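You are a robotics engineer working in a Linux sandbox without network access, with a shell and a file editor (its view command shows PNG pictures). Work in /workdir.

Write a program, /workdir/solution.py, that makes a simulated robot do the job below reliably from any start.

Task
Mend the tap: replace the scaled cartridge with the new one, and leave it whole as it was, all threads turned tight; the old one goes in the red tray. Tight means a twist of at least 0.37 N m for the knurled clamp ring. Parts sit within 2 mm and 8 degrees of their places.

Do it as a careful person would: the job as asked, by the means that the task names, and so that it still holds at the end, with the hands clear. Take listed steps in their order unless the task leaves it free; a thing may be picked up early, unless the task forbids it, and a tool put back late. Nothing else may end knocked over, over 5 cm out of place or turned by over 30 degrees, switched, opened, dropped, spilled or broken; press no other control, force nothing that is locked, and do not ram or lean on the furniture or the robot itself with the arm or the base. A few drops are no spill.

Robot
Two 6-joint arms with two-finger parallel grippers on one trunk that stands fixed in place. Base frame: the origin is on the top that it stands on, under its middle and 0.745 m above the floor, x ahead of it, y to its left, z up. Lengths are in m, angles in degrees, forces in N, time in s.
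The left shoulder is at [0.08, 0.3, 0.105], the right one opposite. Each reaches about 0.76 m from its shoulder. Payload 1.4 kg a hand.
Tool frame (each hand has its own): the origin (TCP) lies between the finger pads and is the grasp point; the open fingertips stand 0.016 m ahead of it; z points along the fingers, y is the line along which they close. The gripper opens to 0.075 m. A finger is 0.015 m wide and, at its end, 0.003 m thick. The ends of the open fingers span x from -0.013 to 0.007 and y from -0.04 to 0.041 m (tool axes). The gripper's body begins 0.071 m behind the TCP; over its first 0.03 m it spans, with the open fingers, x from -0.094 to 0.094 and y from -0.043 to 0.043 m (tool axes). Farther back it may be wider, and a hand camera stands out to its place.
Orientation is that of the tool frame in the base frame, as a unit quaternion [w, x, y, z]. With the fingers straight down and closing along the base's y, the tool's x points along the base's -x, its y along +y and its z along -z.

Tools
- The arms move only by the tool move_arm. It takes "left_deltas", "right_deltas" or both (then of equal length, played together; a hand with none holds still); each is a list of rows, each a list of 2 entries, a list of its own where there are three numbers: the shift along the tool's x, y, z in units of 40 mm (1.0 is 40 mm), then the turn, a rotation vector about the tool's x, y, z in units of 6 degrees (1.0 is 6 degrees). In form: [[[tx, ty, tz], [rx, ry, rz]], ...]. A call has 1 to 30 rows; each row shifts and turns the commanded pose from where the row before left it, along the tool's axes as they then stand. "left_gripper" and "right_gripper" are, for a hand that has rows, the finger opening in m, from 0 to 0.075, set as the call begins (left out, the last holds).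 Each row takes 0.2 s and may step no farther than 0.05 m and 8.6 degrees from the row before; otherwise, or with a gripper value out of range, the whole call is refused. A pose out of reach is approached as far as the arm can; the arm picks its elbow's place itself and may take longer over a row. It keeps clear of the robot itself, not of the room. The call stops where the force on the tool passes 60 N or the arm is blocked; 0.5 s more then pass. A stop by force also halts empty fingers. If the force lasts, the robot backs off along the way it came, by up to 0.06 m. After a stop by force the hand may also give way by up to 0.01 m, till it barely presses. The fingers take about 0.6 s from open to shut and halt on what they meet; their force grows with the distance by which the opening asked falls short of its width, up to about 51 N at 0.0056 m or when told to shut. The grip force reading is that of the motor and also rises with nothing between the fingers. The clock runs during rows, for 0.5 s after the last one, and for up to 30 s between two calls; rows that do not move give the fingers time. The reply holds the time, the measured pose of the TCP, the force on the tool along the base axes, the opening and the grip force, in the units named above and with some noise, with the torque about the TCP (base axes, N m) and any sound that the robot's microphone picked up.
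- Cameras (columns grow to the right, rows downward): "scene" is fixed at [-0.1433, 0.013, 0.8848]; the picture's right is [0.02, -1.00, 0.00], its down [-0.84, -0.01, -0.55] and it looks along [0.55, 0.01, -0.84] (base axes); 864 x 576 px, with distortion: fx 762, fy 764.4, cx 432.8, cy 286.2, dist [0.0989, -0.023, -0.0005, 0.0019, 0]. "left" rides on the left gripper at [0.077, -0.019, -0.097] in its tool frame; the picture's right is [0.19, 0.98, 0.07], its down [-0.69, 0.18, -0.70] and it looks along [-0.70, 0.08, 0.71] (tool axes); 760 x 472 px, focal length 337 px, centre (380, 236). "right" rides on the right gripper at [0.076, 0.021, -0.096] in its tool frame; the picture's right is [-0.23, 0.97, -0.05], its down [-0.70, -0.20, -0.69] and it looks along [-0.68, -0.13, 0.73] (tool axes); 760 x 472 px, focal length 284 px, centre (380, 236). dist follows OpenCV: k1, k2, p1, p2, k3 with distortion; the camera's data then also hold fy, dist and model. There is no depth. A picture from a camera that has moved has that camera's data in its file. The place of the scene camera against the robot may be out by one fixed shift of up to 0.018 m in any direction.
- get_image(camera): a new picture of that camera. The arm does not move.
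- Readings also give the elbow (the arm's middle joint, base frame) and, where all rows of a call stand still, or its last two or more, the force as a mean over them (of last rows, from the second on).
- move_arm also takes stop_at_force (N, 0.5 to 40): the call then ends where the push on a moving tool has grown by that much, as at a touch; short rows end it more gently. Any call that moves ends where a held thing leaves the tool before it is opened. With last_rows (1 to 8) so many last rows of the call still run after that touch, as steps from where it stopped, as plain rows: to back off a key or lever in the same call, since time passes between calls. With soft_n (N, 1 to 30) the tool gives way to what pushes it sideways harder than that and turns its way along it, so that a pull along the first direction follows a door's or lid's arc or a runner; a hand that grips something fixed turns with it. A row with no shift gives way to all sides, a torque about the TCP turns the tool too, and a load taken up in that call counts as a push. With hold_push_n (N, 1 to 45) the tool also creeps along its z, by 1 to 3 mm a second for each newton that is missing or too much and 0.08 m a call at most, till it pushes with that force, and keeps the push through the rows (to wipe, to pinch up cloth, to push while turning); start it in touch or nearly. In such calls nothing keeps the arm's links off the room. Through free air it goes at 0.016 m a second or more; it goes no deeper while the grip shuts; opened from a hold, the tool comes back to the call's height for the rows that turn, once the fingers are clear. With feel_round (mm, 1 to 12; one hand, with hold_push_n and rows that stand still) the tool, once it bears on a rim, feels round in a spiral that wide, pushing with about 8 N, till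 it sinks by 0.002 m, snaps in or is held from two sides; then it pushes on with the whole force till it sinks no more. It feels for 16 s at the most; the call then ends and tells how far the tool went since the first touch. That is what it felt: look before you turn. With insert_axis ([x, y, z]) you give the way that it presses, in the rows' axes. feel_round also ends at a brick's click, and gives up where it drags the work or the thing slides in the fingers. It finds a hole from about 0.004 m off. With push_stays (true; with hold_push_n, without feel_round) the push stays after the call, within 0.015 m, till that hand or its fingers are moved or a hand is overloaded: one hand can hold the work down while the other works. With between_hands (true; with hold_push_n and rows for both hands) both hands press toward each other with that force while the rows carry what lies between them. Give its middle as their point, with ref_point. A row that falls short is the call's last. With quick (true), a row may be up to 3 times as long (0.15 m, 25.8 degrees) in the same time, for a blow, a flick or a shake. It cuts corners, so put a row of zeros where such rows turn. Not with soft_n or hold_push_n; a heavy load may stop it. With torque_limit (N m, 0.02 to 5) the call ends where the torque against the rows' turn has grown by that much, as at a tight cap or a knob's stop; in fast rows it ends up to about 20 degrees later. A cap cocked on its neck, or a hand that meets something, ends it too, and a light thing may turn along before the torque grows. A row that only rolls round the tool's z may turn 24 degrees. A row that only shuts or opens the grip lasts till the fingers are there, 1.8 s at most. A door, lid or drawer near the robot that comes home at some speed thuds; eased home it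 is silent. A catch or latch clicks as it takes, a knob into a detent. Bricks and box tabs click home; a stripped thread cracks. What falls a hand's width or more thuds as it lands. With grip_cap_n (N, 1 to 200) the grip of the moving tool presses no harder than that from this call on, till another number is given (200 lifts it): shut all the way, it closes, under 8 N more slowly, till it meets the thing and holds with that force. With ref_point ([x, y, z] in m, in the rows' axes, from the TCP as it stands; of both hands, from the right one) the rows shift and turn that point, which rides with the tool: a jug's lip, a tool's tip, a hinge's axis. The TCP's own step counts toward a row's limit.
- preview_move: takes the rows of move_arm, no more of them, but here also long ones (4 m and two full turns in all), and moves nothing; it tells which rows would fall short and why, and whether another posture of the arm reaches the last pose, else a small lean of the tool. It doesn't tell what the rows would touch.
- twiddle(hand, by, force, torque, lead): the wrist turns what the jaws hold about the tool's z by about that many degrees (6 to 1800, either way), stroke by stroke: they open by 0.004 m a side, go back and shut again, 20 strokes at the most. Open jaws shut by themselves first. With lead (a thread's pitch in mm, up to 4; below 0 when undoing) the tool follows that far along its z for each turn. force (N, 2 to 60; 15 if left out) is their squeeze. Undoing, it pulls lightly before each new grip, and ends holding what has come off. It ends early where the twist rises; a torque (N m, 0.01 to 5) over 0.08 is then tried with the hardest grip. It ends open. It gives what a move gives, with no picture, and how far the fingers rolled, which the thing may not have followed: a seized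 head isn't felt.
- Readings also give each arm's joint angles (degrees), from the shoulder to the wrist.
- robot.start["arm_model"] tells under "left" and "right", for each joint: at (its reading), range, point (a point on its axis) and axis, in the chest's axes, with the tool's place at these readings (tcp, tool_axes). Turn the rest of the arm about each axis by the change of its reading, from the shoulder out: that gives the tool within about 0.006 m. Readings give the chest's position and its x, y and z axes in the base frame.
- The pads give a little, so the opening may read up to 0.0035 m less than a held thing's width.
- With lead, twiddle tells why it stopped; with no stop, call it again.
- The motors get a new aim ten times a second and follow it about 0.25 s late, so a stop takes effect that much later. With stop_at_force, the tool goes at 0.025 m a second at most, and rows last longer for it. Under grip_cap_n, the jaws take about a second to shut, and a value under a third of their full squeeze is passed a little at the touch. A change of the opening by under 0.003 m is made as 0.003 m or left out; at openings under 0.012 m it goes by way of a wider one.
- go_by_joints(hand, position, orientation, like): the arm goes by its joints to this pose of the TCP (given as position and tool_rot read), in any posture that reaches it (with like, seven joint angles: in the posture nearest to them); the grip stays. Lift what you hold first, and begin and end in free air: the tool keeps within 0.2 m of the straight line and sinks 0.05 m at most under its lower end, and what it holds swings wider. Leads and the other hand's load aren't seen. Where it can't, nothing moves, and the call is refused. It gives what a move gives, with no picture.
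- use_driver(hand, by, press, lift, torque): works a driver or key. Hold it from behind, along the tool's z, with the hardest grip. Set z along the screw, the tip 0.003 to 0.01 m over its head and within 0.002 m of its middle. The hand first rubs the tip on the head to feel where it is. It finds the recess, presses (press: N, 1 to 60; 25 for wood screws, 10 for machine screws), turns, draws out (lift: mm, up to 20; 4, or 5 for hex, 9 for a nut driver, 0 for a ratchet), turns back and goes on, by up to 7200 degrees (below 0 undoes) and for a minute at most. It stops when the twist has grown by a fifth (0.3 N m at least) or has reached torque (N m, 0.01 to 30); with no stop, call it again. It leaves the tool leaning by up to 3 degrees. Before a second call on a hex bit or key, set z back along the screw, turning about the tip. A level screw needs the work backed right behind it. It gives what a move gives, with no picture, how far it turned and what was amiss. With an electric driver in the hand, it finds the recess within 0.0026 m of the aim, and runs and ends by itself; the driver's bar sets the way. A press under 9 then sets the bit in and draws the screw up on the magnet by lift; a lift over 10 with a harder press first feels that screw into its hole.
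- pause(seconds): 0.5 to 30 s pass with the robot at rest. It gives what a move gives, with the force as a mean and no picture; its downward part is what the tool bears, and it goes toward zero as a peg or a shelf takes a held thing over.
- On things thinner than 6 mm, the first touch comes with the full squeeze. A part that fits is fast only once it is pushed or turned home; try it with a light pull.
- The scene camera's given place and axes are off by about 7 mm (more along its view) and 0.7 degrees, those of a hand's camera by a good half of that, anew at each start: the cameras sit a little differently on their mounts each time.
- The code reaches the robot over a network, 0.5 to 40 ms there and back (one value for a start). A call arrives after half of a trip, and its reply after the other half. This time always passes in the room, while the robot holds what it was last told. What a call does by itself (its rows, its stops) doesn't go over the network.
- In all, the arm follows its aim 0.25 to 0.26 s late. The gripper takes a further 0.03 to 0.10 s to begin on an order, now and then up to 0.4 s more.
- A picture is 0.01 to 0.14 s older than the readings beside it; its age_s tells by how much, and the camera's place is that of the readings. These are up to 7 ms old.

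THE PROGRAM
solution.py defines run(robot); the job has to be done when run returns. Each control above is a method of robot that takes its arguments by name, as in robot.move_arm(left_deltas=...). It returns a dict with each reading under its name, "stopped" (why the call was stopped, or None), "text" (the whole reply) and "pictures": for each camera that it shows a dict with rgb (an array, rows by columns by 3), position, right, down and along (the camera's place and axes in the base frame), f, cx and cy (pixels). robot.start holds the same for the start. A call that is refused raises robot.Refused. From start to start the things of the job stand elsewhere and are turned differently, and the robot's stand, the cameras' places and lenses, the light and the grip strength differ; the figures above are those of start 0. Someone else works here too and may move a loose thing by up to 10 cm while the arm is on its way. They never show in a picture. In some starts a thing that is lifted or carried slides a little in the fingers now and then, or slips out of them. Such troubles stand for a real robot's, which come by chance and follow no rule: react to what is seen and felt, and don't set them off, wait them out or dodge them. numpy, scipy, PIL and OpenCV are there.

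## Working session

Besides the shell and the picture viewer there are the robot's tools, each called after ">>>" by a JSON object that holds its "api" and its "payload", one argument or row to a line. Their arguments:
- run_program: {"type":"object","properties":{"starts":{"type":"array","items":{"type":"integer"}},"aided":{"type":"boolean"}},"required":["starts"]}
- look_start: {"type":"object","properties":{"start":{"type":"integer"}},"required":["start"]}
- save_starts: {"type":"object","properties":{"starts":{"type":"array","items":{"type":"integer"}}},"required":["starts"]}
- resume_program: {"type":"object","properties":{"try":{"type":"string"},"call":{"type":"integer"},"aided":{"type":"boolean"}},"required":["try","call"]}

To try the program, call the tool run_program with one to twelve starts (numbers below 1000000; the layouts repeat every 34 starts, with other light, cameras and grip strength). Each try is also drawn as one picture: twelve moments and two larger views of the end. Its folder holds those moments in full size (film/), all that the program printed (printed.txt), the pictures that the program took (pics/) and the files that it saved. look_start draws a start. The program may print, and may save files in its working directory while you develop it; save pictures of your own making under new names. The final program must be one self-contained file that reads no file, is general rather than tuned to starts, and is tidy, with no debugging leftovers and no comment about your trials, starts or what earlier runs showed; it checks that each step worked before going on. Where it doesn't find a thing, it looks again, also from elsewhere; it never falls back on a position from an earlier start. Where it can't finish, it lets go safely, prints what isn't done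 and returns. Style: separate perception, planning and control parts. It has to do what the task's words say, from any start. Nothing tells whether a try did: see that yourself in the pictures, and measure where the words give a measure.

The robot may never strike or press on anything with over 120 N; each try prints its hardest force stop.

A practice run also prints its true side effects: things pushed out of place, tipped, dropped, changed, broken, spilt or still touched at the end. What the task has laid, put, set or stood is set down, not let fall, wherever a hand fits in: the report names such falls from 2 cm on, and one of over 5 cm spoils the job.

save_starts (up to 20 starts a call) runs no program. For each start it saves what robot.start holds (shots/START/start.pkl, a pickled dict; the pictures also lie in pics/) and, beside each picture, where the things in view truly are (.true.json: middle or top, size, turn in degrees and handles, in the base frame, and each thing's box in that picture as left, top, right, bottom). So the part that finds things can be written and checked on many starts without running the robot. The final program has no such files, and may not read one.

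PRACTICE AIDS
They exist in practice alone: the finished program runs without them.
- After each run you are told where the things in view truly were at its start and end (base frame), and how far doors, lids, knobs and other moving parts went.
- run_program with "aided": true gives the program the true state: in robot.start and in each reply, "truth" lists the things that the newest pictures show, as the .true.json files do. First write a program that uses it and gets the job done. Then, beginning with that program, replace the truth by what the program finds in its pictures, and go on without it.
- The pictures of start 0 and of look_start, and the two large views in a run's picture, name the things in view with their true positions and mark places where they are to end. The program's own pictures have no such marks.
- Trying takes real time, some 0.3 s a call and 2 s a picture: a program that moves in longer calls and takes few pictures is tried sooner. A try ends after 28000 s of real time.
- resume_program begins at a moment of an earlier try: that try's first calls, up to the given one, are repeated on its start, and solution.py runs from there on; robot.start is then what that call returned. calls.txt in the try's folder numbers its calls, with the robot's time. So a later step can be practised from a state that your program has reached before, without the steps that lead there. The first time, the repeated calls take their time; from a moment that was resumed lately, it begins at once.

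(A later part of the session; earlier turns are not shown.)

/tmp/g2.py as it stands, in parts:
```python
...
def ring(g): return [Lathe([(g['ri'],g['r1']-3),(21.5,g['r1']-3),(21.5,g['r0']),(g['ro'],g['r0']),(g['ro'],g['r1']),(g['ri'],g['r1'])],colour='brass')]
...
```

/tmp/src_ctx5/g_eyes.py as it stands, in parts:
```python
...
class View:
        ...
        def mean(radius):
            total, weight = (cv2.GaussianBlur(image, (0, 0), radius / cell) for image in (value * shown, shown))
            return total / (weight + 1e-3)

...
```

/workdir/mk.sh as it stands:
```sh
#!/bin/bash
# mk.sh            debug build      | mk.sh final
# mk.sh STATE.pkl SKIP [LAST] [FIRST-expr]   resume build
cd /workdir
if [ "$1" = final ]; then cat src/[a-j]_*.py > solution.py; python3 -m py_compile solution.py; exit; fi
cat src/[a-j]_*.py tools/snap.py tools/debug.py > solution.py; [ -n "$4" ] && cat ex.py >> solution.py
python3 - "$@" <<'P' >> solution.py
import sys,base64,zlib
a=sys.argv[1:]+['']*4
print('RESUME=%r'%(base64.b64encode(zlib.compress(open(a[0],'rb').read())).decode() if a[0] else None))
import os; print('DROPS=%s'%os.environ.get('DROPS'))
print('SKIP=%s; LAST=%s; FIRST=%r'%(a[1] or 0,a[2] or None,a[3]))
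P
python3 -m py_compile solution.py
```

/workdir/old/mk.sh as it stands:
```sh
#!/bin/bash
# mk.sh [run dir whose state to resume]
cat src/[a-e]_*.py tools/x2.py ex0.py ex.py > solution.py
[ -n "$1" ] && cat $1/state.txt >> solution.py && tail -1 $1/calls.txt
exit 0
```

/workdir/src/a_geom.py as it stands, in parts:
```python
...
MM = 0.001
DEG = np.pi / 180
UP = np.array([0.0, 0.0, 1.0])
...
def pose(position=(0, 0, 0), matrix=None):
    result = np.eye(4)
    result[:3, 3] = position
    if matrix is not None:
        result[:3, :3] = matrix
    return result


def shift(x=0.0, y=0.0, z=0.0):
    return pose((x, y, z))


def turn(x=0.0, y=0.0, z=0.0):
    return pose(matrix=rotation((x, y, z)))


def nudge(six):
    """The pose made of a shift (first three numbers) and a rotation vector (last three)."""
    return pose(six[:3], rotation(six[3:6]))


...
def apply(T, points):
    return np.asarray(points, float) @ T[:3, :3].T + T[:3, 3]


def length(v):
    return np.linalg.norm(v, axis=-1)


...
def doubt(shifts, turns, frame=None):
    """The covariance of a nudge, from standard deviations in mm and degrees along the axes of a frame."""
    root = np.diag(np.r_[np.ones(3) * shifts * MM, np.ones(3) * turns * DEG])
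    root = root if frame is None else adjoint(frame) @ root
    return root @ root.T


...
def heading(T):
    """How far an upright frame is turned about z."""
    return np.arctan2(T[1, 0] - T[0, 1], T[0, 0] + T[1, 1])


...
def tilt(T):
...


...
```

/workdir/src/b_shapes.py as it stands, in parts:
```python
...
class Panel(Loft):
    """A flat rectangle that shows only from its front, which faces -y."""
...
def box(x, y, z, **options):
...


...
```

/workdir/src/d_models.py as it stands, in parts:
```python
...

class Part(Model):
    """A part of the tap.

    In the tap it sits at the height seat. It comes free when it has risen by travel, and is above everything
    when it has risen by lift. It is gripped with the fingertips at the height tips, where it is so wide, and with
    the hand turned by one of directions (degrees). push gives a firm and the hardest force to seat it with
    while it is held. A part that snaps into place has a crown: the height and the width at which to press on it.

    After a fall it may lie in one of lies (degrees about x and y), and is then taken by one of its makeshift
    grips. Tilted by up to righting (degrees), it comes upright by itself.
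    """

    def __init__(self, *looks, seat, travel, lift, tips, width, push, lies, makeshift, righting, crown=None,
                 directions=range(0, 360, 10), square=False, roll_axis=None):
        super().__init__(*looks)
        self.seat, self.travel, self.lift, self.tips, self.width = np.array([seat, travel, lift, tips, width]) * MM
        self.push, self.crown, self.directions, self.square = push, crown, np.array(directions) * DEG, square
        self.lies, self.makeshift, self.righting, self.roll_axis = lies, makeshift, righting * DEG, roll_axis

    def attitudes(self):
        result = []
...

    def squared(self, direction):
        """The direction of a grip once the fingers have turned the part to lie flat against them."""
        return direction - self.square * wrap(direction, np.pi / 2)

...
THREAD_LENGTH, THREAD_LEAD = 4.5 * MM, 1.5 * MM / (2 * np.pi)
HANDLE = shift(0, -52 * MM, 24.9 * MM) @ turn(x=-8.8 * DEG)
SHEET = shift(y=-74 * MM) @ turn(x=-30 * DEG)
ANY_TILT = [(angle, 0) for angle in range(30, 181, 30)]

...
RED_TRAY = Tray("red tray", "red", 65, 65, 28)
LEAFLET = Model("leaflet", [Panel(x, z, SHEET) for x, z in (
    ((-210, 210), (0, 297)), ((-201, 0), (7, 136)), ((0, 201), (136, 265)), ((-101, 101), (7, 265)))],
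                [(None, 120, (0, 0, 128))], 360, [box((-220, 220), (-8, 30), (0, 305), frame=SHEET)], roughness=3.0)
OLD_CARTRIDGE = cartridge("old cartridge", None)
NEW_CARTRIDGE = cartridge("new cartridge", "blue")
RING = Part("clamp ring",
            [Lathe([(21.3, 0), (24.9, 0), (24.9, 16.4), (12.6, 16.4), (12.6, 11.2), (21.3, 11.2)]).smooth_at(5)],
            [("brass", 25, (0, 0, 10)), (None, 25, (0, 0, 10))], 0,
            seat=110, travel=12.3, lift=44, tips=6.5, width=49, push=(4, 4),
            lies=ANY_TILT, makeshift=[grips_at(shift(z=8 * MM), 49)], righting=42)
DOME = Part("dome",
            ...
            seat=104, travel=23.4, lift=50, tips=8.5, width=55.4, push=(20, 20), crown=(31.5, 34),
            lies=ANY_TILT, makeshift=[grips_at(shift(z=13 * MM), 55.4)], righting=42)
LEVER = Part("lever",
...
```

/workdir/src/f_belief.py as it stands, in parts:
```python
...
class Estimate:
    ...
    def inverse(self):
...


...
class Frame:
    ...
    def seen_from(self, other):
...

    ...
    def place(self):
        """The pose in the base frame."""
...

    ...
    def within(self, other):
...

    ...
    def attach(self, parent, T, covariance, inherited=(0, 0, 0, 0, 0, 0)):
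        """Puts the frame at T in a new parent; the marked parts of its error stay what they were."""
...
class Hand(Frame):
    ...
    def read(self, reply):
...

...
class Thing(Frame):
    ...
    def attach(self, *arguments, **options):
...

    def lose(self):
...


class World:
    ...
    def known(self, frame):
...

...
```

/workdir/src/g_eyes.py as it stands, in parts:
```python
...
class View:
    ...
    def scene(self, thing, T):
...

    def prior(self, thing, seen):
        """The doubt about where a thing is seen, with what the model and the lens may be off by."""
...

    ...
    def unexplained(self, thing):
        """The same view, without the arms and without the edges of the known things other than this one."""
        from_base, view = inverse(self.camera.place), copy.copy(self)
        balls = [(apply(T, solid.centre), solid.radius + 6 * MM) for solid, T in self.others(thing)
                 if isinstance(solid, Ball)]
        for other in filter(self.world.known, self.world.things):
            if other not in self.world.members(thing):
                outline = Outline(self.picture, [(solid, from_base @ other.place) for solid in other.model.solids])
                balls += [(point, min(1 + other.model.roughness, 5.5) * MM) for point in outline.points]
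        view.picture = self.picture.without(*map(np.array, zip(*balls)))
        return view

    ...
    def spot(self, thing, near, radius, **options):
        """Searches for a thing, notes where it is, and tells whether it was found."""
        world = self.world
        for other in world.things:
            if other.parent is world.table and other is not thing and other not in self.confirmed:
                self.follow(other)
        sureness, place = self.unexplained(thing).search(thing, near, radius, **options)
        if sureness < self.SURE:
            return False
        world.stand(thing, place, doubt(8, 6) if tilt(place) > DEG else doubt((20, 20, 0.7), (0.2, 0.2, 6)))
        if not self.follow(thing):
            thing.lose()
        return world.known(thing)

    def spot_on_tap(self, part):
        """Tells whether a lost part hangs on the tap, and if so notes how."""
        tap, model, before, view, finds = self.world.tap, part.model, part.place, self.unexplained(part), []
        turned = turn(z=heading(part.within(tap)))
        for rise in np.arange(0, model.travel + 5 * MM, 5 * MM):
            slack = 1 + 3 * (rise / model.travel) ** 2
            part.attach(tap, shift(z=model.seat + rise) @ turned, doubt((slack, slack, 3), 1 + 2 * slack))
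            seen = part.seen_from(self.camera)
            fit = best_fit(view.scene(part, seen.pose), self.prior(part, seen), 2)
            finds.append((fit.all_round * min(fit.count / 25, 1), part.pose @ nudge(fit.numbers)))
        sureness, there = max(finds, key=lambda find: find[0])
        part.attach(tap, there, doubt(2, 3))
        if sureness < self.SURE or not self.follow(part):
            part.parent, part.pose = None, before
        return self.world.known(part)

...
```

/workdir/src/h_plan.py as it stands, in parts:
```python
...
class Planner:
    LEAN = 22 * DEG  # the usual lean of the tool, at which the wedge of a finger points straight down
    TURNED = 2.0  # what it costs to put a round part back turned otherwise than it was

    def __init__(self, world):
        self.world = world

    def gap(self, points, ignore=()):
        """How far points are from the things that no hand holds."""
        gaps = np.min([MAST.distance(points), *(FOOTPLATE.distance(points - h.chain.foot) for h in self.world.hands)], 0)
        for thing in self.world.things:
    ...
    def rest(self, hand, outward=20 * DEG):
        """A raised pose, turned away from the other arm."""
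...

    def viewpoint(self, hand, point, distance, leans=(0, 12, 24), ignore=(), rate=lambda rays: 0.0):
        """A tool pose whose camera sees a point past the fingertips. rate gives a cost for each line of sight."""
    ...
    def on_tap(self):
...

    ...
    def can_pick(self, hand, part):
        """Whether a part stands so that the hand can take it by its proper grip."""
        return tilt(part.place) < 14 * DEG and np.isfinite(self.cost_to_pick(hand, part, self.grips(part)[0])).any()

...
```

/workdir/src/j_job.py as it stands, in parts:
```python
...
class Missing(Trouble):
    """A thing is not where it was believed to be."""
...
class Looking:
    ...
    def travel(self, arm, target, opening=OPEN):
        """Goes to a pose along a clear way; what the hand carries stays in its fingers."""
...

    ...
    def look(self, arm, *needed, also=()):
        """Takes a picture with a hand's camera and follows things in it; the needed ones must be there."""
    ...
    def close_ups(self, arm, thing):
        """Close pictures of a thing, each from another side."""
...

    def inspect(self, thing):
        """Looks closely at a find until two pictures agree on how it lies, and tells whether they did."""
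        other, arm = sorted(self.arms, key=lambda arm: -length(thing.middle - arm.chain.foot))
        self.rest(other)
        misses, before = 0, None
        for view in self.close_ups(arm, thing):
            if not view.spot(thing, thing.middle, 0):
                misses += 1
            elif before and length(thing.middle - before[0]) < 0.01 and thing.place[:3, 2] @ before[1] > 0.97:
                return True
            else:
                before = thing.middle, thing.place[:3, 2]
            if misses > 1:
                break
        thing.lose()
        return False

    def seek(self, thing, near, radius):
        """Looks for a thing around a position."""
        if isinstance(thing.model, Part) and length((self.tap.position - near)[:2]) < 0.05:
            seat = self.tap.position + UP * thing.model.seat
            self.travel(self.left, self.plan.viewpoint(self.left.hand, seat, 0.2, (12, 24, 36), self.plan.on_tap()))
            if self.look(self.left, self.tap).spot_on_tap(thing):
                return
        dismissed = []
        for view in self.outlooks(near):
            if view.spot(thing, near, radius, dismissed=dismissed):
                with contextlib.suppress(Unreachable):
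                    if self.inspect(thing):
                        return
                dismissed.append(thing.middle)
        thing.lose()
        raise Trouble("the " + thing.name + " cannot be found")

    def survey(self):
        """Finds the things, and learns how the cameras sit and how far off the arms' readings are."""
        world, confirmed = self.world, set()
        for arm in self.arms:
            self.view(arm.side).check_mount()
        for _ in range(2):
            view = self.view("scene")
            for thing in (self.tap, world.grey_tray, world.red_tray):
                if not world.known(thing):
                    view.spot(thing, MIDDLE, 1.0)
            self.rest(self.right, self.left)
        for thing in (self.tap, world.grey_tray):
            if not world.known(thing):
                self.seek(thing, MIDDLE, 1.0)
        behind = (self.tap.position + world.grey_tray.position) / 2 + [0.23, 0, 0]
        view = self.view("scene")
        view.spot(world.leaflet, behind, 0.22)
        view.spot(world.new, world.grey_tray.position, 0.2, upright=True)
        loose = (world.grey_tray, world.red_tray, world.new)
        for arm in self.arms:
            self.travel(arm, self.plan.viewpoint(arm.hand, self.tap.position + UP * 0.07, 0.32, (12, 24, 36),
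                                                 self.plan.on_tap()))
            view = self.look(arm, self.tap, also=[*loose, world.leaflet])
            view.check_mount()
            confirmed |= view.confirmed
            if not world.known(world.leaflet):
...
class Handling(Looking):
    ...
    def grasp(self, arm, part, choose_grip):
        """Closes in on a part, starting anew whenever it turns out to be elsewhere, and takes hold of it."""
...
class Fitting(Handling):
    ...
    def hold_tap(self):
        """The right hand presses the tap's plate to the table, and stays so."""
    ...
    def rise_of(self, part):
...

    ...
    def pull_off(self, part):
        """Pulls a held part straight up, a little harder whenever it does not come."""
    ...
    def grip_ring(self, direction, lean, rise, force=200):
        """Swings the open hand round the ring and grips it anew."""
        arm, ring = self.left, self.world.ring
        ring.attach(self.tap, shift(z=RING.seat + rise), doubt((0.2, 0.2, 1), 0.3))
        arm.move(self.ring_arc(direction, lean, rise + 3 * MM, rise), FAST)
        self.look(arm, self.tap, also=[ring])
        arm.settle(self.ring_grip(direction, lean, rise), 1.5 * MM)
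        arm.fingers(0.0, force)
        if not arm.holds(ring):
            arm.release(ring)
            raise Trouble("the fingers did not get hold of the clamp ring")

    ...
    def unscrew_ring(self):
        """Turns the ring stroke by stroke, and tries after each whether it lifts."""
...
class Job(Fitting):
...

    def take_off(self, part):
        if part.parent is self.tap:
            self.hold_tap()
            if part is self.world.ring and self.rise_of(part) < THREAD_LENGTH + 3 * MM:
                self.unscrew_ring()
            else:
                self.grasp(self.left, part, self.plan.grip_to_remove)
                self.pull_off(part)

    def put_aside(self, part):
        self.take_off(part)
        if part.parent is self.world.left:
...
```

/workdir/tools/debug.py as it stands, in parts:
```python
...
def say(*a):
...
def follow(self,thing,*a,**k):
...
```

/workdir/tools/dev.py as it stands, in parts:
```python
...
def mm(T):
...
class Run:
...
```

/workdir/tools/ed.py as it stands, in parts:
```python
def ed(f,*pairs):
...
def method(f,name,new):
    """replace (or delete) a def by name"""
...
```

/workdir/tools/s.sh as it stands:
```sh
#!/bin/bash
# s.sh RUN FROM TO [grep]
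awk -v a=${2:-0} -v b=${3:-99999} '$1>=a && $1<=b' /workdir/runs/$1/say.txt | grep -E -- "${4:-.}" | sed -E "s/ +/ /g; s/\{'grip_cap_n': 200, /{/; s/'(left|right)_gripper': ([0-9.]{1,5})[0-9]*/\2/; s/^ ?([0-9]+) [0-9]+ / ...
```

```bash
cd /workdir && export OMP_NUM_THREADS=1 OPENBLAS_NUM_THREADS=1 && cat > /tmp/e1.py <<'E'
exec(open('tools/ed.py').read())
method('g','spot_on_tap','''
    def spot_on_tap(self, part):
        """Tells whether a lost part hangs on the tap, and if so notes how."""
        tap, before, view, finds = self.world.tap, part.place, self.unexplained(part), []
        for perch, slack in part.model.perches(heading(part.within(tap))):
            part.attach(tap, perch, doubt((slack, slack, 3), 1 + 2 * slack, pose(part.model.middle)))
            seen = part.seen_from(self.camera)
            fit = best_fit(view.scene(part, seen.pose), self.prior(part, seen), 2)
            finds.append((fit.all_round * fit.count / (fit.count + 15), part.pose @ nudge(fit.numbers)))
        sureness, there = max(finds, key=lambda find: find[0])
        part.attach(tap, there, doubt(2, 3))
        if sureness < self.SURE or not self.follow(part):
            part.parent, part.pose = None, before
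        return self.world.known(part)
''')
ed('d','''    def squared(self, direction):''','''    def perches(self, angle):
        """Poses in which it may hang on the tap, on its way in or hooked over the stem, and their slack in mm."""
        result = [(shift(z=self.seat + rise) @ turn(z=angle), 1 + 2 * (rise / self.travel) ** 2)
                  for rise in np.arange(0, self.travel + 5 * MM, 5 * MM)]
        for side, (lean, aside, height) in itertools.product(range(0, 360, 30), self.hooks):
            result.append((turn(z=side * DEG) @ shift(aside * MM, 0, height * MM) @ turn(y=lean * DEG)
                           @ turn(z=angle - side * DEG) @ pose(-self.middle), 3))
        return result

    def squared(self, direction):''','square=False, roll_axis=None):','square=False, roll_axis=None, hooks=()):',
'''lies, makeshift, righting * DEG, roll_axis
''','''lies, makeshift, righting * DEG, roll_axis
        self.hooks = hooks
''','''it comes upright by itself.
''','''it comes upright by itself. It may also hang on the stem in one of
    hooks: a tilt, and how far aside and how high its middle is.
''','49)], righting=42)','49)], righting=42,\n            hooks=[(20, 7, 133), (40, 12, 138)])',
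'55.4)], righting=42)','55.4)], righting=42,\n            hooks=[(20, 7, 139), (39, 14, 137)])',
'''class Part(Model):''','''class Leaflet(Model):
    def __init__(self):
        sheet = shift(y=-74 * MM) @ turn(x=-30 * DEG)
        frames = ((-210, 210), (0, 297)), ((-201, 0), (7, 136)), ((0, 201), (136, 265)), ((-101, 101), (7, 265))
        super().__init__("leaflet", [Panel(x, z, sheet) for x, z in frames], [(None, 120, (0, 0, 128))], 360,
                         [box((-220, 220), (-8, 30), (0, 305), frame=sheet)], roughness=3.0)

    def attitudes(self):
        """It is put up to be read, so it faces the robot."""
        return [attitude for attitude in super().attitudes() if attitude[0, 1] > 0.4]


class Part(Model):''','SHEET = shift(y=-74 * MM) @ turn(x=-30 * DEG)\n','')
s=open('src/d_models.py').read(); a=s.index('LEAFLET = '); b=s.index('OLD_CARTRIDGE ='); open('src/d_models.py','w').write(s[:a]+'LEAFLET = Leaflet()\n'+s[b:])
ed('j','''        behind = (self.tap.position + world.grey_tray.position) / 2 + [0.23, 0, 0]
        view = self.view("scene")
        view.spot(world.leaflet, behind, 0.22)
''','''        view = self.view("scene")
        view.spot_leaflet()
''','''                view.spot(world.leaflet, behind, 0.22)
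''','''                view.spot_leaflet()
''','''            seat = self.tap.position + UP * thing.model.seat
            self.travel(self.left, self.plan.viewpoint(self.left.hand, seat, 0.2, (12, 24, 36), self.plan.on_tap()))
            if self.look(self.left, self.tap).spot_on_tap(thing):
                return
''','''            if self.inspect_tap(thing):
                return
''','''    def seek(self, thing, near, radius):''','''    def inspect_tap(self, part):
        """Looks from several sides whether a lost part hangs on the tap, and tells whether two pictures agree on it."""
        self.rest(self.right)
        finds = []
        for view in self.close_ups(self.left, self.tap):
            if view.follow(self.tap) is False:
                raise Missing(self.tap)
            if view.spot_on_tap(part):
                if any(part.lies_as(find) for find in finds):
                    return True
                finds.append(part.place)
        part.lose()
        return False

    def seek(self, thing, near, radius):''')
ed('g','''    def spot_on_tap(self, part):''','''    def spot_leaflet(self):
        """The leaflet, which the arms have to keep clear of, stands behind the tap and the spares."""
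        leaflet, fronts = self.world.leaflet, np.array([self.world.tap.position, self.world.grey_tray.position])
        if self.spot(leaflet, fronts.mean(0) + [0.23, 0, 0], 0.22):
            if apply(inverse(leaflet.place), fronts)[:, 1].max() > -0.11:
                leaflet.lose()

    def spot_on_tap(self, part):''')
E
python3 /tmp/e1.py; cat > /tmp/t2.py <<'E'
exec(open('/workdir/tools/dev.py').read())
F=[]
_b=best_fit
def best_fit(*a,**k):
    f=_b(*a,**k); F.append(f); return f
def tryit(r,c,name):
    v=r.view(c); w=r.w; th=getattr(w,name); th.attach(w.tap,shift(z=th.model.seat),doubt(5,5)); th.lose(); v.follow(w.tap); F.clear(); t0=time.time()
    ok=v.spot_on_tap(th); n=len(th.model.perches(0)); s=max(f.all_round*f.count/(f.count+15) for f in F[:n])
    return '%.2f '%s+('%s t%.0f'%((apply(inverse(w.tap.place),th.middle)*1000).round(),tilt(th.place)/DEG) if ok else '')+' %.0fs'%(time.time()-t0)
for n in sys.argv[1:]:
    if ':' in n: n,c,name=n.split(':'); print(n,tryit(Run(n),int(c),name)); continue
    r=Run(n); L=open('runs/%s/say.txt'%n).read().split('\n'); firsts=[]; want=False
    for l in L:
        if '>attempt' in l and 'survey' not in l: want=True
        if want and 'see l tap' in l: firsts.append(int(l.split()[0])); want=False
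    for i,name in enumerate(('lever','dome','ring')):
        print('%5s'%name,'  ||  '.join(tryit(r,c,name) for c in firsts[i:i+2]),flush=True)
E
(python3 /tmp/t2.py 026_start16 026_start18 026_start17 027_start24:65:dome 027_start26:76:dome  > /tmp/o1 2>&1 & python3 /tmp/t2.py 026_start19 026_start23 026_start21 027_start28:64:dome 027_start29:77:dome > /tmp/o2 2>&1; wait); cat /tmp/o1 /tmp/o2 | sort
```

```text
 dome 0.30 [ -0.  -1. 122.] t0 2s  ||  0.11  2s
 dome 0.44 [ -1.  -1. 122.] t1 2s  ||  0.21  2s
 dome 0.50 [ -1.  -2. 123.] t1 2s  ||  0.19  2s
 dome 0.53 [ 17.  -3. 140.] t51 2s  ||  0.15  2s
 dome 0.56 [ -1.  -1. 121.] t1 2s  ||  0.22  2s
 dome 0.64 [ -1.  -1. 121.] t1 2s  ||  0.13  3s
 ring 0.44 [ -0.  -1. 120.] t1 2s  ||  0.11  2s
 ring 0.46 [ -0.  -0. 120.] t0 2s  ||  0.25  2s
 ring 0.49 [ -0.   0. 120.] t1 1s  ||  0.15  1s
 ring 0.56 [ -1.  -1. 121.] t0 2s  ||  0.14  1s
 ring 0.56 [ -1.  -2. 121.] t0 2s  ||  0.08  1s
 ring 0.57 [ -1.  -1. 119.] t0 2s  ||  0.18  1s
027_start24 0.48 [ -0. -14. 137.] t39 2s
027_start26 0.41 [-14.   3. 135.] t40 2s
027_start28 0.42 [ 10.   9. 135.] t38 2s
027_start29 0.46 [ 12.  -5. 135.] t37 2s
lever 0.45 [ -1. -19. 158.] t1 1s  ||  0.11  0s
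lever 0.50 [ -2. -22. 163.] t1 1s  ||  0.14  0s
lever 0.52 [ -0. -19. 158.] t0 1s  ||  0.08  0s
lever 0.55 [ -1. -20. 154.] t2 1s  ||  0.09  1s
lever 0.59 [ -1. -19. 158.] t1 1s  ||  0.14  0s
lever 0.61 [ -1. -23. 163.] t1 1s  ||  0.12  0s
```

```bash
cd /workdir && export OMP_NUM_THREADS=1 OPENBLAS_NUM_THREADS=1 && cat > /tmp/e1.py <<'E'
exec(open('tools/ed.py').read())
method('j','inspect_tap','')
method('j','inspect','''
    def inspect(self, thing):
        """Looks closely at a find until two pictures agree on how it lies, and tells whether they did."""
        on_tap, misses, finds = thing.parent is self.tap, 0, []
        arm, other = sorted(self.arms, key=lambda arm: 0 if on_tap else length(thing.middle - arm.chain.foot))
        self.rest(other)
        for view in self.close_ups(arm, thing):
            if not (view.spot_on_tap(thing) if on_tap else view.spot(thing, thing.middle, 0)):
                misses += 1
            elif any(length(thing.middle - middle) < 0.01 and thing.place[:3, 2] @ axis > 0.97 for middle, axis in finds):
                return True
            else:
                finds.append((thing.middle, thing.place[:3, 2]))
            if misses > 1 + bool(finds):
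                break
        thing.lose()
        return False
''')
ed('j','''            if self.inspect_tap(thing):
''','''            thing.attach(self.tap, shift(z=thing.model.seat) @ turn(z=heading(thing.within(self.tap))), doubt(5, 5))
            if self.inspect(thing):
''')
ed('g','''        world = self.world
        for other in world.things:
            if other.parent is world.table and other is not thing and other not in self.confirmed:
                self.follow(other)
        sureness, place''','''        world = self.world
        sureness, place''','''        from_base, view = inverse(self.camera.place), copy.copy(self)
''','''        for other in self.world.things:
            if other.parent is self.world.table and other is not thing and other not in self.confirmed:
                self.follow(other)
        from_base, view = inverse(self.camera.place), copy.copy(self)
''')
method('j','take_off','''
    def take_off(self, part):
        if part.parent is not self.tap:
            return
        self.hold_tap()
        square = tilt(part.place) < Planner.UPRIGHT
        if part is self.world.ring and square and self.rise_of(part) < THREAD_LENGTH + 3 * MM:
            return self.unscrew_ring()
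        self.grasp(self.left, part, self.plan.grip_to_remove if square else self.plan.grip_anyhow)
        self.pull_off(part)
''')
ed('h','''return tilt(part.place) < 14 * DEG and''','''return tilt(part.place) < self.UPRIGHT and''','''    TURNED =''','''    UPRIGHT = 14 * DEG  # the greatest tilt at which a part is still taken by its proper grip
    TURNED =''')
ed('j','''        ring.attach(self.tap, shift(z=RING.seat + rise), doubt((0.2, 0.2, 1), 0.3))
''','''        ring.attach(self.tap, shift(z=RING.seat + rise), doubt((0.2, 0.2, 1), 0.3))
        ring.makeshift = None
''')
E
python3 /tmp/e1.py; ls runs/027_start24/state* | tr '\n' ' ' | sed 's/runs.027_start24.//g'; ./mk.sh runs/027_start24/state_59.pkl 2 "" "[('r',j.recover,Dropped(w.dome))]"; cat ex.py | head -5;  W=150 tools/s.sh 027_start25 296 335 '>|search|!!'
```

```text
state_0.pkl state_104.pkl state_11.pkl state_148.pkl state_196.pkl state_254.pkl state_310.pkl state_362.pkl state_419.pkl state_42.pkl state_59.pkl def ex(j):
    w=j.world; L,R=j.arms; part=w.dome
    R.regain(); L.regain(); j.rest(R); j.hold_tap()
    rng=np.random.default_rng(0)
    def at(*a): return j.over_seat(part,0,0,nudge(np.array(a)*([MM]*3+[DEG]*3)))
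296 !! TEST DROP dome ['fetch', 'pick_up']
300 !! TROUBLE Dropped the dome slipped out of the fingers
300 >recover _
300 >get_clear
300 >rest right left
304 >seek dome _ 0.25
304 >rest right left
305 search scene dome 0.45 [430 369 22 20 -116 -117]
305 >inspect dome
305 >rest right
307 search left dome 0.09 [394 416 19 49 20 42]
309 search left dome 0.13 [413 359 16 29 -65 -121]
309 >rest right left
312 search left dome 0.56 [428 220 -6 0 0 -0]
312 >inspect dome
312 >rest right
314 search left dome 0.49 [428 220 -5 0 0 -0]
316 search left dome 0.51 [429 219 -5 0 0 -0]
316 >put_on dome
316 >fetch dome
316 >pick_up dome _ choose_grip
316 >grasp left dome choose_grip
321 >close_on left dome _
323 >hold_tap
329 >line_up dome 0
```

```bash
cd /workdir && echo "" > ex.py; ./mk.sh runs/027_start24/state_59.pkl 9 "" "[('r',j.recover,Dropped(w.dome)),('a',j.put_aside,w.dome),('f',j.fetch,w.dome)]"
```

```text
(no output)
```

>>> {"api": "resume_program", "payload": {
  "try": "027_start24",
  "call": 59,
  "aided": true
}}

```text
start 24: the program ran to its end; ended at 181 s after 61 calls; force stops 0; side effects: none; picture: runs/028_start24/film.png
truly, at the start (base frame, m): spare basin mixer middle [0.196, 0.066, 0.054], turned -85.0 degrees; new cartridge middle [0.184, 0.221, 0.032], turned -99.0 degrees; dome cover middle [0.228, 0.069, 0.115], turned -85.0 degrees; mixer lever middle [0.194, 0.066, 0.151], turned -85.0 degrees; lever plug middle [0.228, 0.069, 0.161], turned -85.0 degrees; red tray top [0.294, -0.089, -0.002], turned -70.0 degrees; mixer leaflet middle [0.538, 0.21, 0.127], turned -94.0 degrees; grey spares tray middle [0.276, 0.255, 0.0], turned -92.0 degrees; orange t-shirt middle [0.508, -0.176, 0.016], its own corners (two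 of the hem, then the upper outer ends) [[0.56, -0.157, -0.003], [0.503, -0.181, -0.004], [0.48, -0.111, -0.005], [0.542, -0.294, -0.004]], the middle of its top edge [0.459, -0.207, -0.004], 22% lying open; red tray middle [0.294, -0.089, 0.008], turned -70.0 degrees
truly, at the end (base frame, m): spare basin mixer middle [0.196, 0.066, 0.054], turned -85.0 degrees; new cartridge middle [0.184, 0.221, 0.032], turned -99.0 degrees; knurled clamp ring middle [0.228, 0.069, 0.114], turned -109.0 degrees; dome cover middle [0.353, 0.107, 0.011], turned -139.0 degrees; mixer lever middle [0.318, 0.261, 0.015], turned -41.0 degrees; lever plug middle [0.34, 0.286, 0.025], turned -41.0 degrees; scaled cartridge middle [0.226, 0.069, 0.115], turned -85.0 degrees; red tray top [0.294, -0.089, -0.002], turned -70.0 degrees; grey spares tray middle [0.276, 0.255, 0.0], turned -92.0 degrees; mixer leaflet middle [0.538, 0.21, 0.127], turned -94.0 degrees; orange t-shirt middle [0.508, -0.176, 0.016], its own corners (two of the hem, then the upper outer ends) [[0.56, -0.157, -0.003], [0.503, -0.181, -0.004], [0.48, -0.111, -0.005], [0.542, -0.294, -0.004]], the middle of its top edge [0.459, -0.207, -0.004], 22% lying open; red tray middle [0.294, -0.089, 0.008], turned -70.0 degrees
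The tap is mended.
```

```bash
cd /workdir; W=150 tools/s.sh 028_start24 0 999 '>|search|!!|see . dome|\{0.0\}' | grep -v ">rest"
```

```text
59 >attempt recover _
59 >recover _
59 >get_clear
63 >seek dome _ 0.25
63 >inspect dome
65 see l dome 0.61/0.61 n199 d[-0.2 -0.1 0.3 0 -0.5 0.0] ontap[-0.4 -2.7 18.8 39.2 1.3 0.0] TRUE[1 -13 -1 0 0 -3]
67 see l dome 0.64/0.64 n204 d[0.1 0.2 0 1.0 -0.2 -0.0] ontap[0.5 -3.3 19.6 39.5 1.4 -0.0] TRUE[1 -13 -1 0 0 -3]
67 >attempt put_aside dome
67 >put_aside dome
67 >take_off dome
67 >hold_tap
73 >grasp left dome grip_anyhow
75 see l dome 0.66/0.67 n198 d[0.2 -1.2 -0.4 -1.0 0 0.1] ontap[0.4 -3.2 19.5 38.8 1.4 -0.0] TRUE[1 -13 -1 0 0 -3]
78 see l dome 0.60/0.62 n198 d[-0.2 0 -0.8 -0.2 0.1 0.1] ontap[0.4 -3.2 19.4 38.6 1.4 0.0] TRUE[1 -13 -1 0 0 -3]
79 >close_on left dome _
80 >pull_off dome
85 see l dome 0.47/0.47 n208 d[-0.2 0.1 -0.3 0.4 0.4 -0.0] held[-3.9 0.1 17.1 -0.3 -24.5 0.1] ontap[0.8 -3.6 62.5 38.8 2.4 -0.0] TRUE[2 -14 44 0 0 -4]
85 >park left dome left
85 >set_down left dome _
87 see l dome 0.54/0.54 n200 d[0.1 0.1 0 0.2 -0.2 0.0] held[-4.0 0.1 17.1 -0.1 -24.7 0.0]
94 >inspect dome
99 search left dome 0.60 [351 109 -8 0 0 -0]
99 see l dome 0.60/0.60 n208 d[0.5 0.6 0.9 -0.2 -0.1 -0.0] err[-3 2 -1 -0]
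101 search left dome 0.61 [353 112 -7 0 0 -0]
101 see l dome 0.62/0.62 n208 d[-0.7 -0.3 -0.6 0 0.1 -0.0] err[-1 5 -2 0]
102 see l dome 0.62/0.62 n208 d[0 -0.1 -0.2 0 0.0 -0.0] err[-1 5 -2 -0]
102 >attempt fetch dome
102 >fetch dome
102 >pick_up dome _ choose_grip
102 >grasp left dome choose_grip
104 see l dome 0.59/0.59 n210 d[-4.0 -1.6 -0.7 0 0.5 -0.4] err[-1 4 -2 -0]
107 see l dome 0.47/0.47 n208 d[-0.8 0 0.5 0.1 0 -0.1] err[-1 4 -2 0]
108 >close_on left dome _
110 >withdraw
110 >get_clear
110 >park left dome left
110 >set_down left dome _
112 see l dome 0.56/0.56 n184 d[-0.5 -0.7 0 0.8 -0.3 -0.0] held[4.1 0.1 23.1 -0.1 13.2 -0.0]
119 see l dome 0.57/0.57 n210 d[-0.6 0 0 -0.1 0.1 0.0] err[-2 3 -1 0]
```

```bash
cd /workdir; cp -r src bak/src_ctx8b; DROPS="(0.045,3,('lever','clamp','old','new'))" ./mk.sh
```

```text
(no output)
```

>>> {"api": "run_program", "payload": {
  "starts": [31,32,33,0,2,4,5,9],
  "aided": true
}}

```text
start 31: the program ran to its end; ended at 580 s after 391 calls; force stops 0; side effects: none; picture: runs/029_start31/film.png
truly, at the start (base frame, m): spare basin mixer middle [0.341, 0.164, 0.056], turned -104.0 degrees; new cartridge middle [0.254, 0.343, 0.034], turned 41.0 degrees; dome cover middle [0.372, 0.156, 0.117], turned -104.0 degrees; mixer lever middle [0.34, 0.164, 0.153], turned -104.0 degrees; lever plug middle [0.372, 0.156, 0.163], turned -104.0 degrees; red tray top [0.341, -0.07, 0.0], turned -80.0 degrees; grey spares tray middle [0.331, 0.378, 0.002], turned -97.0 degrees; mixer leaflet middle [0.589, 0.33, 0.129], turned -89.0 degrees; red tray middle [0.341, -0.07, 0.01], turned -80.0 degrees; orange t-shirt middle [0.575, -0.048, 0.018], its own corners (two of the hem, then the upper outer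 ends) [[0.624, -0.023, -0.001], [0.571, -0.054, -0.002], [0.54, 0.012, -0.003], [0.624, -0.161, -0.002]], the middle of its top edge [0.531, -0.086, -0.002], 22% lying open
truly, at the end (base frame, m): spare basin mixer middle [0.341, 0.164, 0.056], turned -104.0 degrees; dome cover middle [0.372, 0.156, 0.117], turned -103.0 degrees; mixer lever middle [0.34, 0.164, 0.153], turned -105.0 degrees; lever plug middle [0.372, 0.156, 0.163], turned -105.0 degrees; scaled cartridge middle [0.312, -0.035, 0.023], turned -152.0 degrees; red tray top [0.341, -0.069, 0.0], turned -80.0 degrees; grey spares tray middle [0.331, 0.378, 0.002], turned -97.0 degrees; mixer leaflet middle [0.589, 0.33, 0.129], turned -89.0 degrees; red tray middle [0.341, -0.069, 0.01], turned -80.0 degrees
Trouble: the old cartridge slipped out of the fingers
Trouble: test drop
The tap is mended.

start 32: the program ran to its end; ended at 959 s after 367 calls; force stops 0; side effects: none; picture: runs/029_start32/film.png
truly, at the start (base frame, m): spare basin mixer middle [0.303, 0.16, 0.055], turned -93.0 degrees; dome cover middle [0.335, 0.158, 0.116], turned -93.0 degrees; mixer lever middle [0.301, 0.16, 0.152], turned -93.0 degrees; lever plug middle [0.335, 0.158, 0.162], turned -93.0 degrees; red tray top [0.324, -0.048, -0.001], turned -99.0 degrees; mixer leaflet middle [0.533, 0.343, 0.128], turned -90.0 degrees; grey spares tray middle [0.279, 0.37, 0.001], turned -97.0 degrees; orange t-shirt middle [0.517, -0.064, 0.017], its own corners (two of the hem, then the upper outer ends) [[0.568, -0.042, -0.002], [0.513, -0.07, -0.003], [0.486, -0.002, -0.004], [0.559, -0.18, -0.003]], the middle of its top edge [0.471, -0.099, -0.003], 22% lying open; red tray middle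 [0.324, -0.048, 0.009], turned -99.0 degrees
truly, at the end (base frame, m): spare basin mixer middle [0.303, 0.16, 0.055], turned -93.0 degrees; new cartridge middle [0.18, 0.344, 0.033], turned 70.0 degrees; knurled clamp ring middle [0.255, 0.421, 0.007], turned 114.0 degrees; dome cover middle [0.143, 0.085, 0.012], turned -122.0 degrees; mixer lever middle [0.324, 0.368, 0.016], turned -42.0 degrees; lever plug middle [0.346, 0.392, 0.026], turned -42.0 degrees; scaled cartridge middle [0.315, 0.159, 0.134], turned -96.0 degrees; red tray top [0.324, -0.048, -0.001], turned -99.0 degrees; grey spares tray middle [0.279, 0.37, 0.001], turned -97.0 degrees; mixer leaflet middle [0.533, 0.343, 0.128], turned -90.0 degrees; red tray middle [0.324, -0.048, 0.009], turned -99.0 degrees; orange t-shirt middle [0.521, -0.062, 0.017], its own corners (two of the hem, then the upper outer ends) [[0.574, -0.039, -0.002], [0.514, -0.069, -0.003], [0.486, -0.001, -0.004], [0.56, -0.18, -0.004]], the middle of its top edge [0.473, -0.098, -0.003], 22% lying open
Trouble: test drop
Trouble: the old cartridge slipped out of the fingers
Trouble: the old cartridge cannot be found
Trouble: the old cartridge cannot be found
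Trouble: the old cartridge cannot be found
Trouble: the old cartridge cannot be found
Trouble: the old cartridge cannot be found
Trouble: the old cartridge cannot be found
Trouble: the old cartridge cannot be found
Stopped: the old cartridge cannot be found
Not done: move the old cartridge to the red tray; fit the new cartridge; screw the clamp ring tight; put on the dome; put on the lever

start 33: the program ran to its end; ended at 692 s after 433 calls; force stops 0; side effects: none; picture: runs/029_start33/film.png
truly, at the start (base frame, m): spare basin mixer middle [0.258, 0.122, 0.056], turned -95.0 degrees; new cartridge middle [0.406, 0.259, 0.034], turned -29.0 degrees; dome cover middle [0.29, 0.119, 0.116], turned -95.0 degrees; mixer lever middle [0.257, 0.122, 0.153], turned -95.0 degrees; lever plug middle [0.29, 0.119, 0.163], turned -95.0 degrees; red tray top [0.224, -0.128, 0.0], turned -129.0 degrees; orange t-shirt middle [0.381, -0.247, 0.018], its own corners (two of the hem, then the upper outer ends) [[0.434, -0.261, -0.001], [0.374, -0.249, -0.003], [0.395, -0.179, -0.003], [0.34, -0.363, -0.003]], the middle of its top edge [0.323, -0.245, -0.002], 22% lying open; grey spares tray middle [0.48, 0.276, 0.002], turned -109.0 degrees; red tray middle [0.224, -0.128, 0.01], turned -129.0 degrees; mixer leaflet middle [0.629, 0.038, 0.128], turned -130.0 degrees
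truly, at the end (base frame, m): spare basin mixer middle [0.258, 0.123, 0.056], turned -95.0 degrees; dome cover middle [0.29, 0.12, 0.116], turned -95.0 degrees; mixer lever middle [0.257, 0.124, 0.153], turned -97.0 degrees; lever plug middle [0.29, 0.12, 0.163], turned -97.0 degrees; scaled cartridge middle [0.223, -0.122, 0.034], turned -160.0 degrees; red tray top [0.224, -0.128, 0.0], turned -129.0 degrees; orange t-shirt middle [0.381, -0.247, 0.018], its own corners (two of the hem, then the upper outer ends) [[0.434, -0.261, -0.001], [0.374, -0.249, -0.003], [0.395, -0.179, -0.003], [0.34, -0.363, -0.003]], the middle of its top edge [0.323, -0.245, -0.002], 22% lying open; grey spares tray middle [0.481, 0.277, 0.002], turned -110.0 degrees; red tray middle [0.224, -0.128, 0.01], turned -129.0 degrees
Trouble: the lever slipped out of the fingers
Trouble: the new cartridge is not where it was
Trouble: test drop
The tap is mended.

start 0: the program ran to its end; ended at 1277 s after 401 calls; force stops 0; side effects: none; picture: runs/029_start0/film.png
truly, at the start (base frame, m): spare basin mixer middle [0.307, 0.074, 0.055], turned -125.0 degrees; new cartridge middle [0.359, 0.284, 0.033], turned -17.0 degrees; dome cover middle [0.333, 0.056, 0.115], turned -125.0 degrees; mixer lever middle [0.306, 0.075, 0.152], turned -125.0 degrees; lever plug middle [0.333, 0.056, 0.162], turned -125.0 degrees; red tray top [0.148, -0.054, -0.001], turned -131.0 degrees; grey spares tray middle [0.431, 0.299, 0.001], turned -123.0 degrees; orange t-shirt middle [0.337, -0.19, 0.017], its own corners (two of the hem, then the upper outer ends) [[0.39, -0.205, -0.002], [0.33, -0.192, -0.004], [0.352, -0.121, -0.004], [0.296, -0.306, -0.004]], the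 middle of its top edge [0.279, -0.187, -0.003], 22% lying open; mixer leaflet middle [0.59, 0.073, 0.127], turned -128.0 degrees; red tray middle [0.148, -0.054, 0.009], turned -131.0 degrees
truly, at the end (base frame, m): spare basin mixer middle [0.307, 0.074, 0.055], turned -125.0 degrees; new cartridge middle [0.359, 0.284, 0.033], turned -17.0 degrees; knurled clamp ring middle [0.422, 0.366, 0.007], turned -25.0 degrees; dome cover middle [0.473, 0.24, 0.015], turned -80.0 degrees; mixer lever middle [0.083, -0.098, 0.023], turned -33.0 degrees; lever plug middle [0.102, -0.07, 0.028], turned -33.0 degrees; scaled cartridge middle [0.327, 0.041, 0.135], turned -109.0 degrees; red tray top [0.144, -0.058, -0.001], turned -130.0 degrees; grey spares tray middle [0.431, 0.299, 0.001], turned -123.0 degrees; orange t-shirt middle [0.337, -0.19, 0.017], its own corners (two of the hem, then the upper outer ends) [[0.39, -0.205, -0.002], [0.33, -0.192, -0.004], [0.352, -0.121, -0.004], [0.296, -0.306, -0.004]], the middle of its top edge [0.279, -0.187, -0.003], 22% lying open; red tray middle [0.144, -0.058, 0.009], turned -130.0 degrees; mixer leaflet middle [0.59, 0.073, 0.127], turned -128.0 degrees
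Trouble: the lever slipped out of the fingers
Trouble: the lever cannot be found
Trouble: the lever cannot be found
Trouble: the old cartridge slipped out of the fingers
Trouble: the old cartridge cannot be found
Trouble: the old cartridge cannot be found
Trouble: the old cartridge cannot be found
Trouble: the old cartridge cannot be found
Trouble: the old cartridge cannot be found
Trouble: the old cartridge cannot be found
Trouble: the old cartridge cannot be found
Stopped: the old cartridge cannot be found
Not done: move the old cartridge to the red tray; fit the new cartridge; screw the clamp ring tight; put on the dome; put on the lever

start 2: the program ran to its end; ended at 1485 s after 1008 calls; force stops 0; side effects: none; picture: runs/029_start2/film.png
truly, at the start (base frame, m): spare basin mixer middle [0.334, 0.132, 0.051], turned -115.0 degrees; new cartridge middle [0.219, 0.317, 0.029], turned -60.0 degrees; dome cover middle [0.363, 0.118, 0.111], turned -115.0 degrees; mixer lever middle [0.333, 0.133, 0.148], turned -115.0 degrees; lever plug middle [0.363, 0.118, 0.158], turned -115.0 degrees; mixer leaflet middle [0.544, 0.254, 0.123], turned -84.0 degrees; grey spares tray middle [0.271, 0.372, -0.003], turned -77.0 degrees; red tray middle [0.316, -0.099, 0.005], turned -74.0 degrees; orange t-shirt middle [0.534, -0.066, 0.013], its own corners (two of the hem, then the upper outer ends) [[0.583, -0.041, -0.006], [0.53, -0.072, -0.008], [0.498, -0.006, -0.008], [0.583, -0.179, -0.008]], the middle of its top edge [0.49, -0.103, -0.007], 22% lying open
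truly, at the end (base frame, m): spare basin mixer middle [0.349, 0.068, 0.051], turned 4.0 degrees; new cartridge middle [0.347, 0.098, 0.111], turned 3.0 degrees; dome cover middle [0.347, 0.1, 0.111], turned -112.0 degrees; mixer lever middle [0.299, 0.382, 0.012], turned -58.0 degrees; lever plug middle [0.327, 0.399, 0.021], turned -58.0 degrees; scaled cartridge middle [0.312, -0.095, 0.029], turned -138.0 degrees; red tray top [0.316, -0.099, -0.005], turned -74.0 degrees; grey spares tray middle [0.272, 0.372, -0.003], turned -77.0 degrees; mixer leaflet middle [0.544, 0.254, 0.123], turned -84.0 degrees; red tray middle [0.316, -0.099, 0.005], turned -74.0 degrees; orange t-shirt middle [0.534, -0.066, 0.013], its own corners (two of the hem, then the upper outer ends) [[0.583, -0.041, -0.006], [0.53, -0.072, -0.008], [0.498, -0.006, -0.008], [0.583, -0.179, -0.008]], the middle of its top edge [0.49, -0.103, -0.007], 22% lying open
Trouble: the lever slipped out of the fingers
Trouble: the clamp ring slipped out of the fingers
Trouble: the clamp ring slipped out of the fingers
Trouble: the lever does not go on
Trouble: the lever does not go on
Trouble: the lever does not go on
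Trouble: the lever does not go on
Trouble: the lever does not go on
Trouble: the lever does not go on
Trouble: the lever does not go on
Trouble: the lever does not go on
Stopped: the lever does not go on
Not done: put on the lever

start 4: the program ran to its end; ended at 900 s after 624 calls; force stops 0; side effects: none; picture: runs/029_start4/film.png
truly, at the start (base frame, m): spare basin mixer middle [0.257, 0.004, 0.056], turned -133.0 degrees; new cartridge middle [0.331, 0.178, 0.034], turned -121.0 degrees; dome cover middle [0.28, -0.018, 0.117], turned -133.0 degrees; mixer lever middle [0.256, 0.005, 0.153], turned -133.0 degrees; lever plug middle [0.28, -0.018, 0.163], turned -133.0 degrees; red tray top [0.17, -0.161, 0.0], turned -142.0 degrees; orange t-shirt middle [0.307, -0.302, 0.018], its own corners (two of the hem, then the upper outer ends) [[0.36, -0.319, -0.001], [0.3, -0.304, -0.002], [0.324, -0.235, -0.003], [0.262, -0.417, -0.002]], the middle of its top edge [0.25, -0.298, -0.002], 22% lying open; grey spares tray middle [0.412, 0.184, 0.002], turned -110.0 degrees; red tray middle [0.17, -0.161, 0.01], turned -142.0 degrees; mixer leaflet middle [0.551, -0.08, 0.129], turned -134.0 degrees
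truly, at the end (base frame, m): spare basin mixer middle [0.257, 0.004, 0.056], turned -133.0 degrees; new cartridge middle [0.279, -0.017, 0.116], turned -134.0 degrees; knurled clamp ring middle [0.341, 0.153, 0.025], turned -136.0 degrees; dome cover middle [0.279, 0.309, 0.013], turned -58.0 degrees; mixer lever middle [0.412, 0.225, 0.017], turned -120.0 degrees; lever plug middle [0.441, 0.208, 0.027], turned -120.0 degrees; scaled cartridge middle [0.166, -0.117, 0.022], turned -132.0 degrees; red tray top [0.171, -0.163, 0.0], turned -143.0 degrees; orange t-shirt middle [0.307, -0.302, 0.018], its own corners (two of the hem, then the upper outer ends) [[0.36, -0.319, -0.001], [0.3, -0.304, -0.002], [0.324, -0.235, -0.003], [0.262, -0.417, -0.002]], the middle of its top edge [0.25, -0.298, -0.002], 22% lying open; grey spares tray middle [0.412, 0.184, 0.002], turned -110.0 degrees; red tray middle [0.171, -0.163, 0.01], turned -143.0 degrees; mixer leaflet middle [0.551, -0.08, 0.129], turned -134.0 degrees
Trouble: the old cartridge slipped out of the fingers
Trouble: the clamp ring slipped out of the fingers
Trouble: the clamp ring is not where it was
Trouble: the clamp ring is not where it was
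Trouble: the clamp ring is not where it was
Trouble: the clamp ring is not where it was
Trouble: the clamp ring is not where it was
Trouble: the clamp ring is not where it was
Trouble: a pose was out of reach
Stopped: a pose was out of reach
Not done: screw the clamp ring tight; put on the dome; put on the lever

start 5: the program ran to its end; ended at 553 s after 395 calls; force stops 0; side effects: none; picture: runs/029_start5/film.png
truly, at the start (base frame, m): spare basin mixer middle [0.219, 0.19, 0.054], turned -95.0 degrees; new cartridge middle [0.185, 0.355, 0.032], turned -102.0 degrees; dome cover middle [0.251, 0.187, 0.115], turned -95.0 degrees; mixer lever middle [0.218, 0.19, 0.151], turned -95.0 degrees; lever plug middle [0.251, 0.187, 0.161], turned -95.0 degrees; red tray top [0.315, -0.016, -0.002], turned -78.0 degrees; mixer leaflet middle [0.526, 0.36, 0.127], turned -89.0 degrees; grey spares tray middle [0.27, 0.4, 0.0], turned -85.0 degrees; red tray middle [0.315, -0.016, 0.008], turned -78.0 degrees; orange t-shirt middle [0.543, 0.004, 0.016], its own corners (two of the hem, then the upper outer ends) [[0.591, 0.031, -0.003], [0.54, -0.002, -0.004], [0.506, 0.063, -0.005], [0.596, -0.107, -0.004]], the middle of its top edge [0.501, -0.034, -0.004], 22% lying open
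truly, at the end (base frame, m): spare basin mixer middle [0.219, 0.19, 0.054], turned -95.0 degrees; dome cover middle [0.251, 0.188, 0.115], turned -94.0 degrees; mixer lever middle [0.218, 0.19, 0.151], turned -94.0 degrees; lever plug middle [0.251, 0.188, 0.161], turned -94.0 degrees; scaled cartridge middle [0.313, -0.014, 0.032], turned -141.0 degrees; red tray top [0.315, -0.016, -0.002], turned -78.0 degrees; grey spares tray middle [0.27, 0.4, 0.0], turned -85.0 degrees; mixer leaflet middle [0.526, 0.36, 0.127], turned -89.0 degrees; red tray middle [0.315, -0.016, 0.008], turned -78.0 degrees
The tap is mended.

start 9: the program ran to its end; ended at 675 s after 433 calls; force stops 0; side effects: none; picture: runs/029_start9/film.png
truly, at the start (base frame, m): spare basin mixer middle [0.287, 0.059, 0.059], turned -88.0 degrees; new cartridge middle [0.224, 0.291, 0.037], turned 72.0 degrees; dome cover middle [0.319, 0.06, 0.119], turned -88.0 degrees; mixer lever middle [0.286, 0.059, 0.156], turned -88.0 degrees; lever plug middle [0.319, 0.06, 0.165], turned -88.0 degrees; red tray top [0.272, -0.092, 0.003], turned -104.0 degrees; grey spares tray middle [0.308, 0.311, 0.005], turned -102.0 degrees; mixer leaflet middle [0.542, 0.193, 0.131], turned -98.0 degrees; orange t-shirt middle [0.489, -0.15, 0.02], its own corners (two of the hem, then the upper outer ends) [[0.541, -0.133, 0.002], [0.484, -0.156, 0.0], [0.463, -0.085, 0.0], [0.519, -0.27, 0.0]], the middle of its top edge [0.44, -0.18, 0.0], 22% lying open; red tray middle [0.272, -0.092, 0.013], turned -104.0 degrees
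truly, at the end (base frame, m): spare basin mixer middle [0.287, 0.059, 0.059], turned -88.0 degrees; dome cover middle [0.319, 0.06, 0.119], turned -89.0 degrees; mixer lever middle [0.286, 0.06, 0.156], turned -89.0 degrees; lever plug middle [0.319, 0.06, 0.165], turned -89.0 degrees; scaled cartridge middle [0.249, -0.047, 0.027], turned 38.0 degrees; red tray top [0.272, -0.092, 0.003], turned -104.0 degrees; grey spares tray middle [0.308, 0.311, 0.005], turned -102.0 degrees; mixer leaflet middle [0.542, 0.193, 0.131], turned -98.0 degrees; red tray middle [0.272, -0.092, 0.013], turned -104.0 degrees; orange t-shirt middle [0.489, -0.15, 0.02], its own corners (two of the hem, then the upper outer ends) [[0.541, -0.133, 0.002], [0.484, -0.156, 0.0], [0.463, -0.085, 0.0], [0.519, -0.27, 0.0]], the middle of its top edge [0.44, -0.18, 0.0], 22% lying open
Trouble: the clamp ring slipped out of the fingers
Trouble: the old cartridge slipped out of the fingers
Trouble: the new cartridge slipped out of the fingers
The tap is mended.
```

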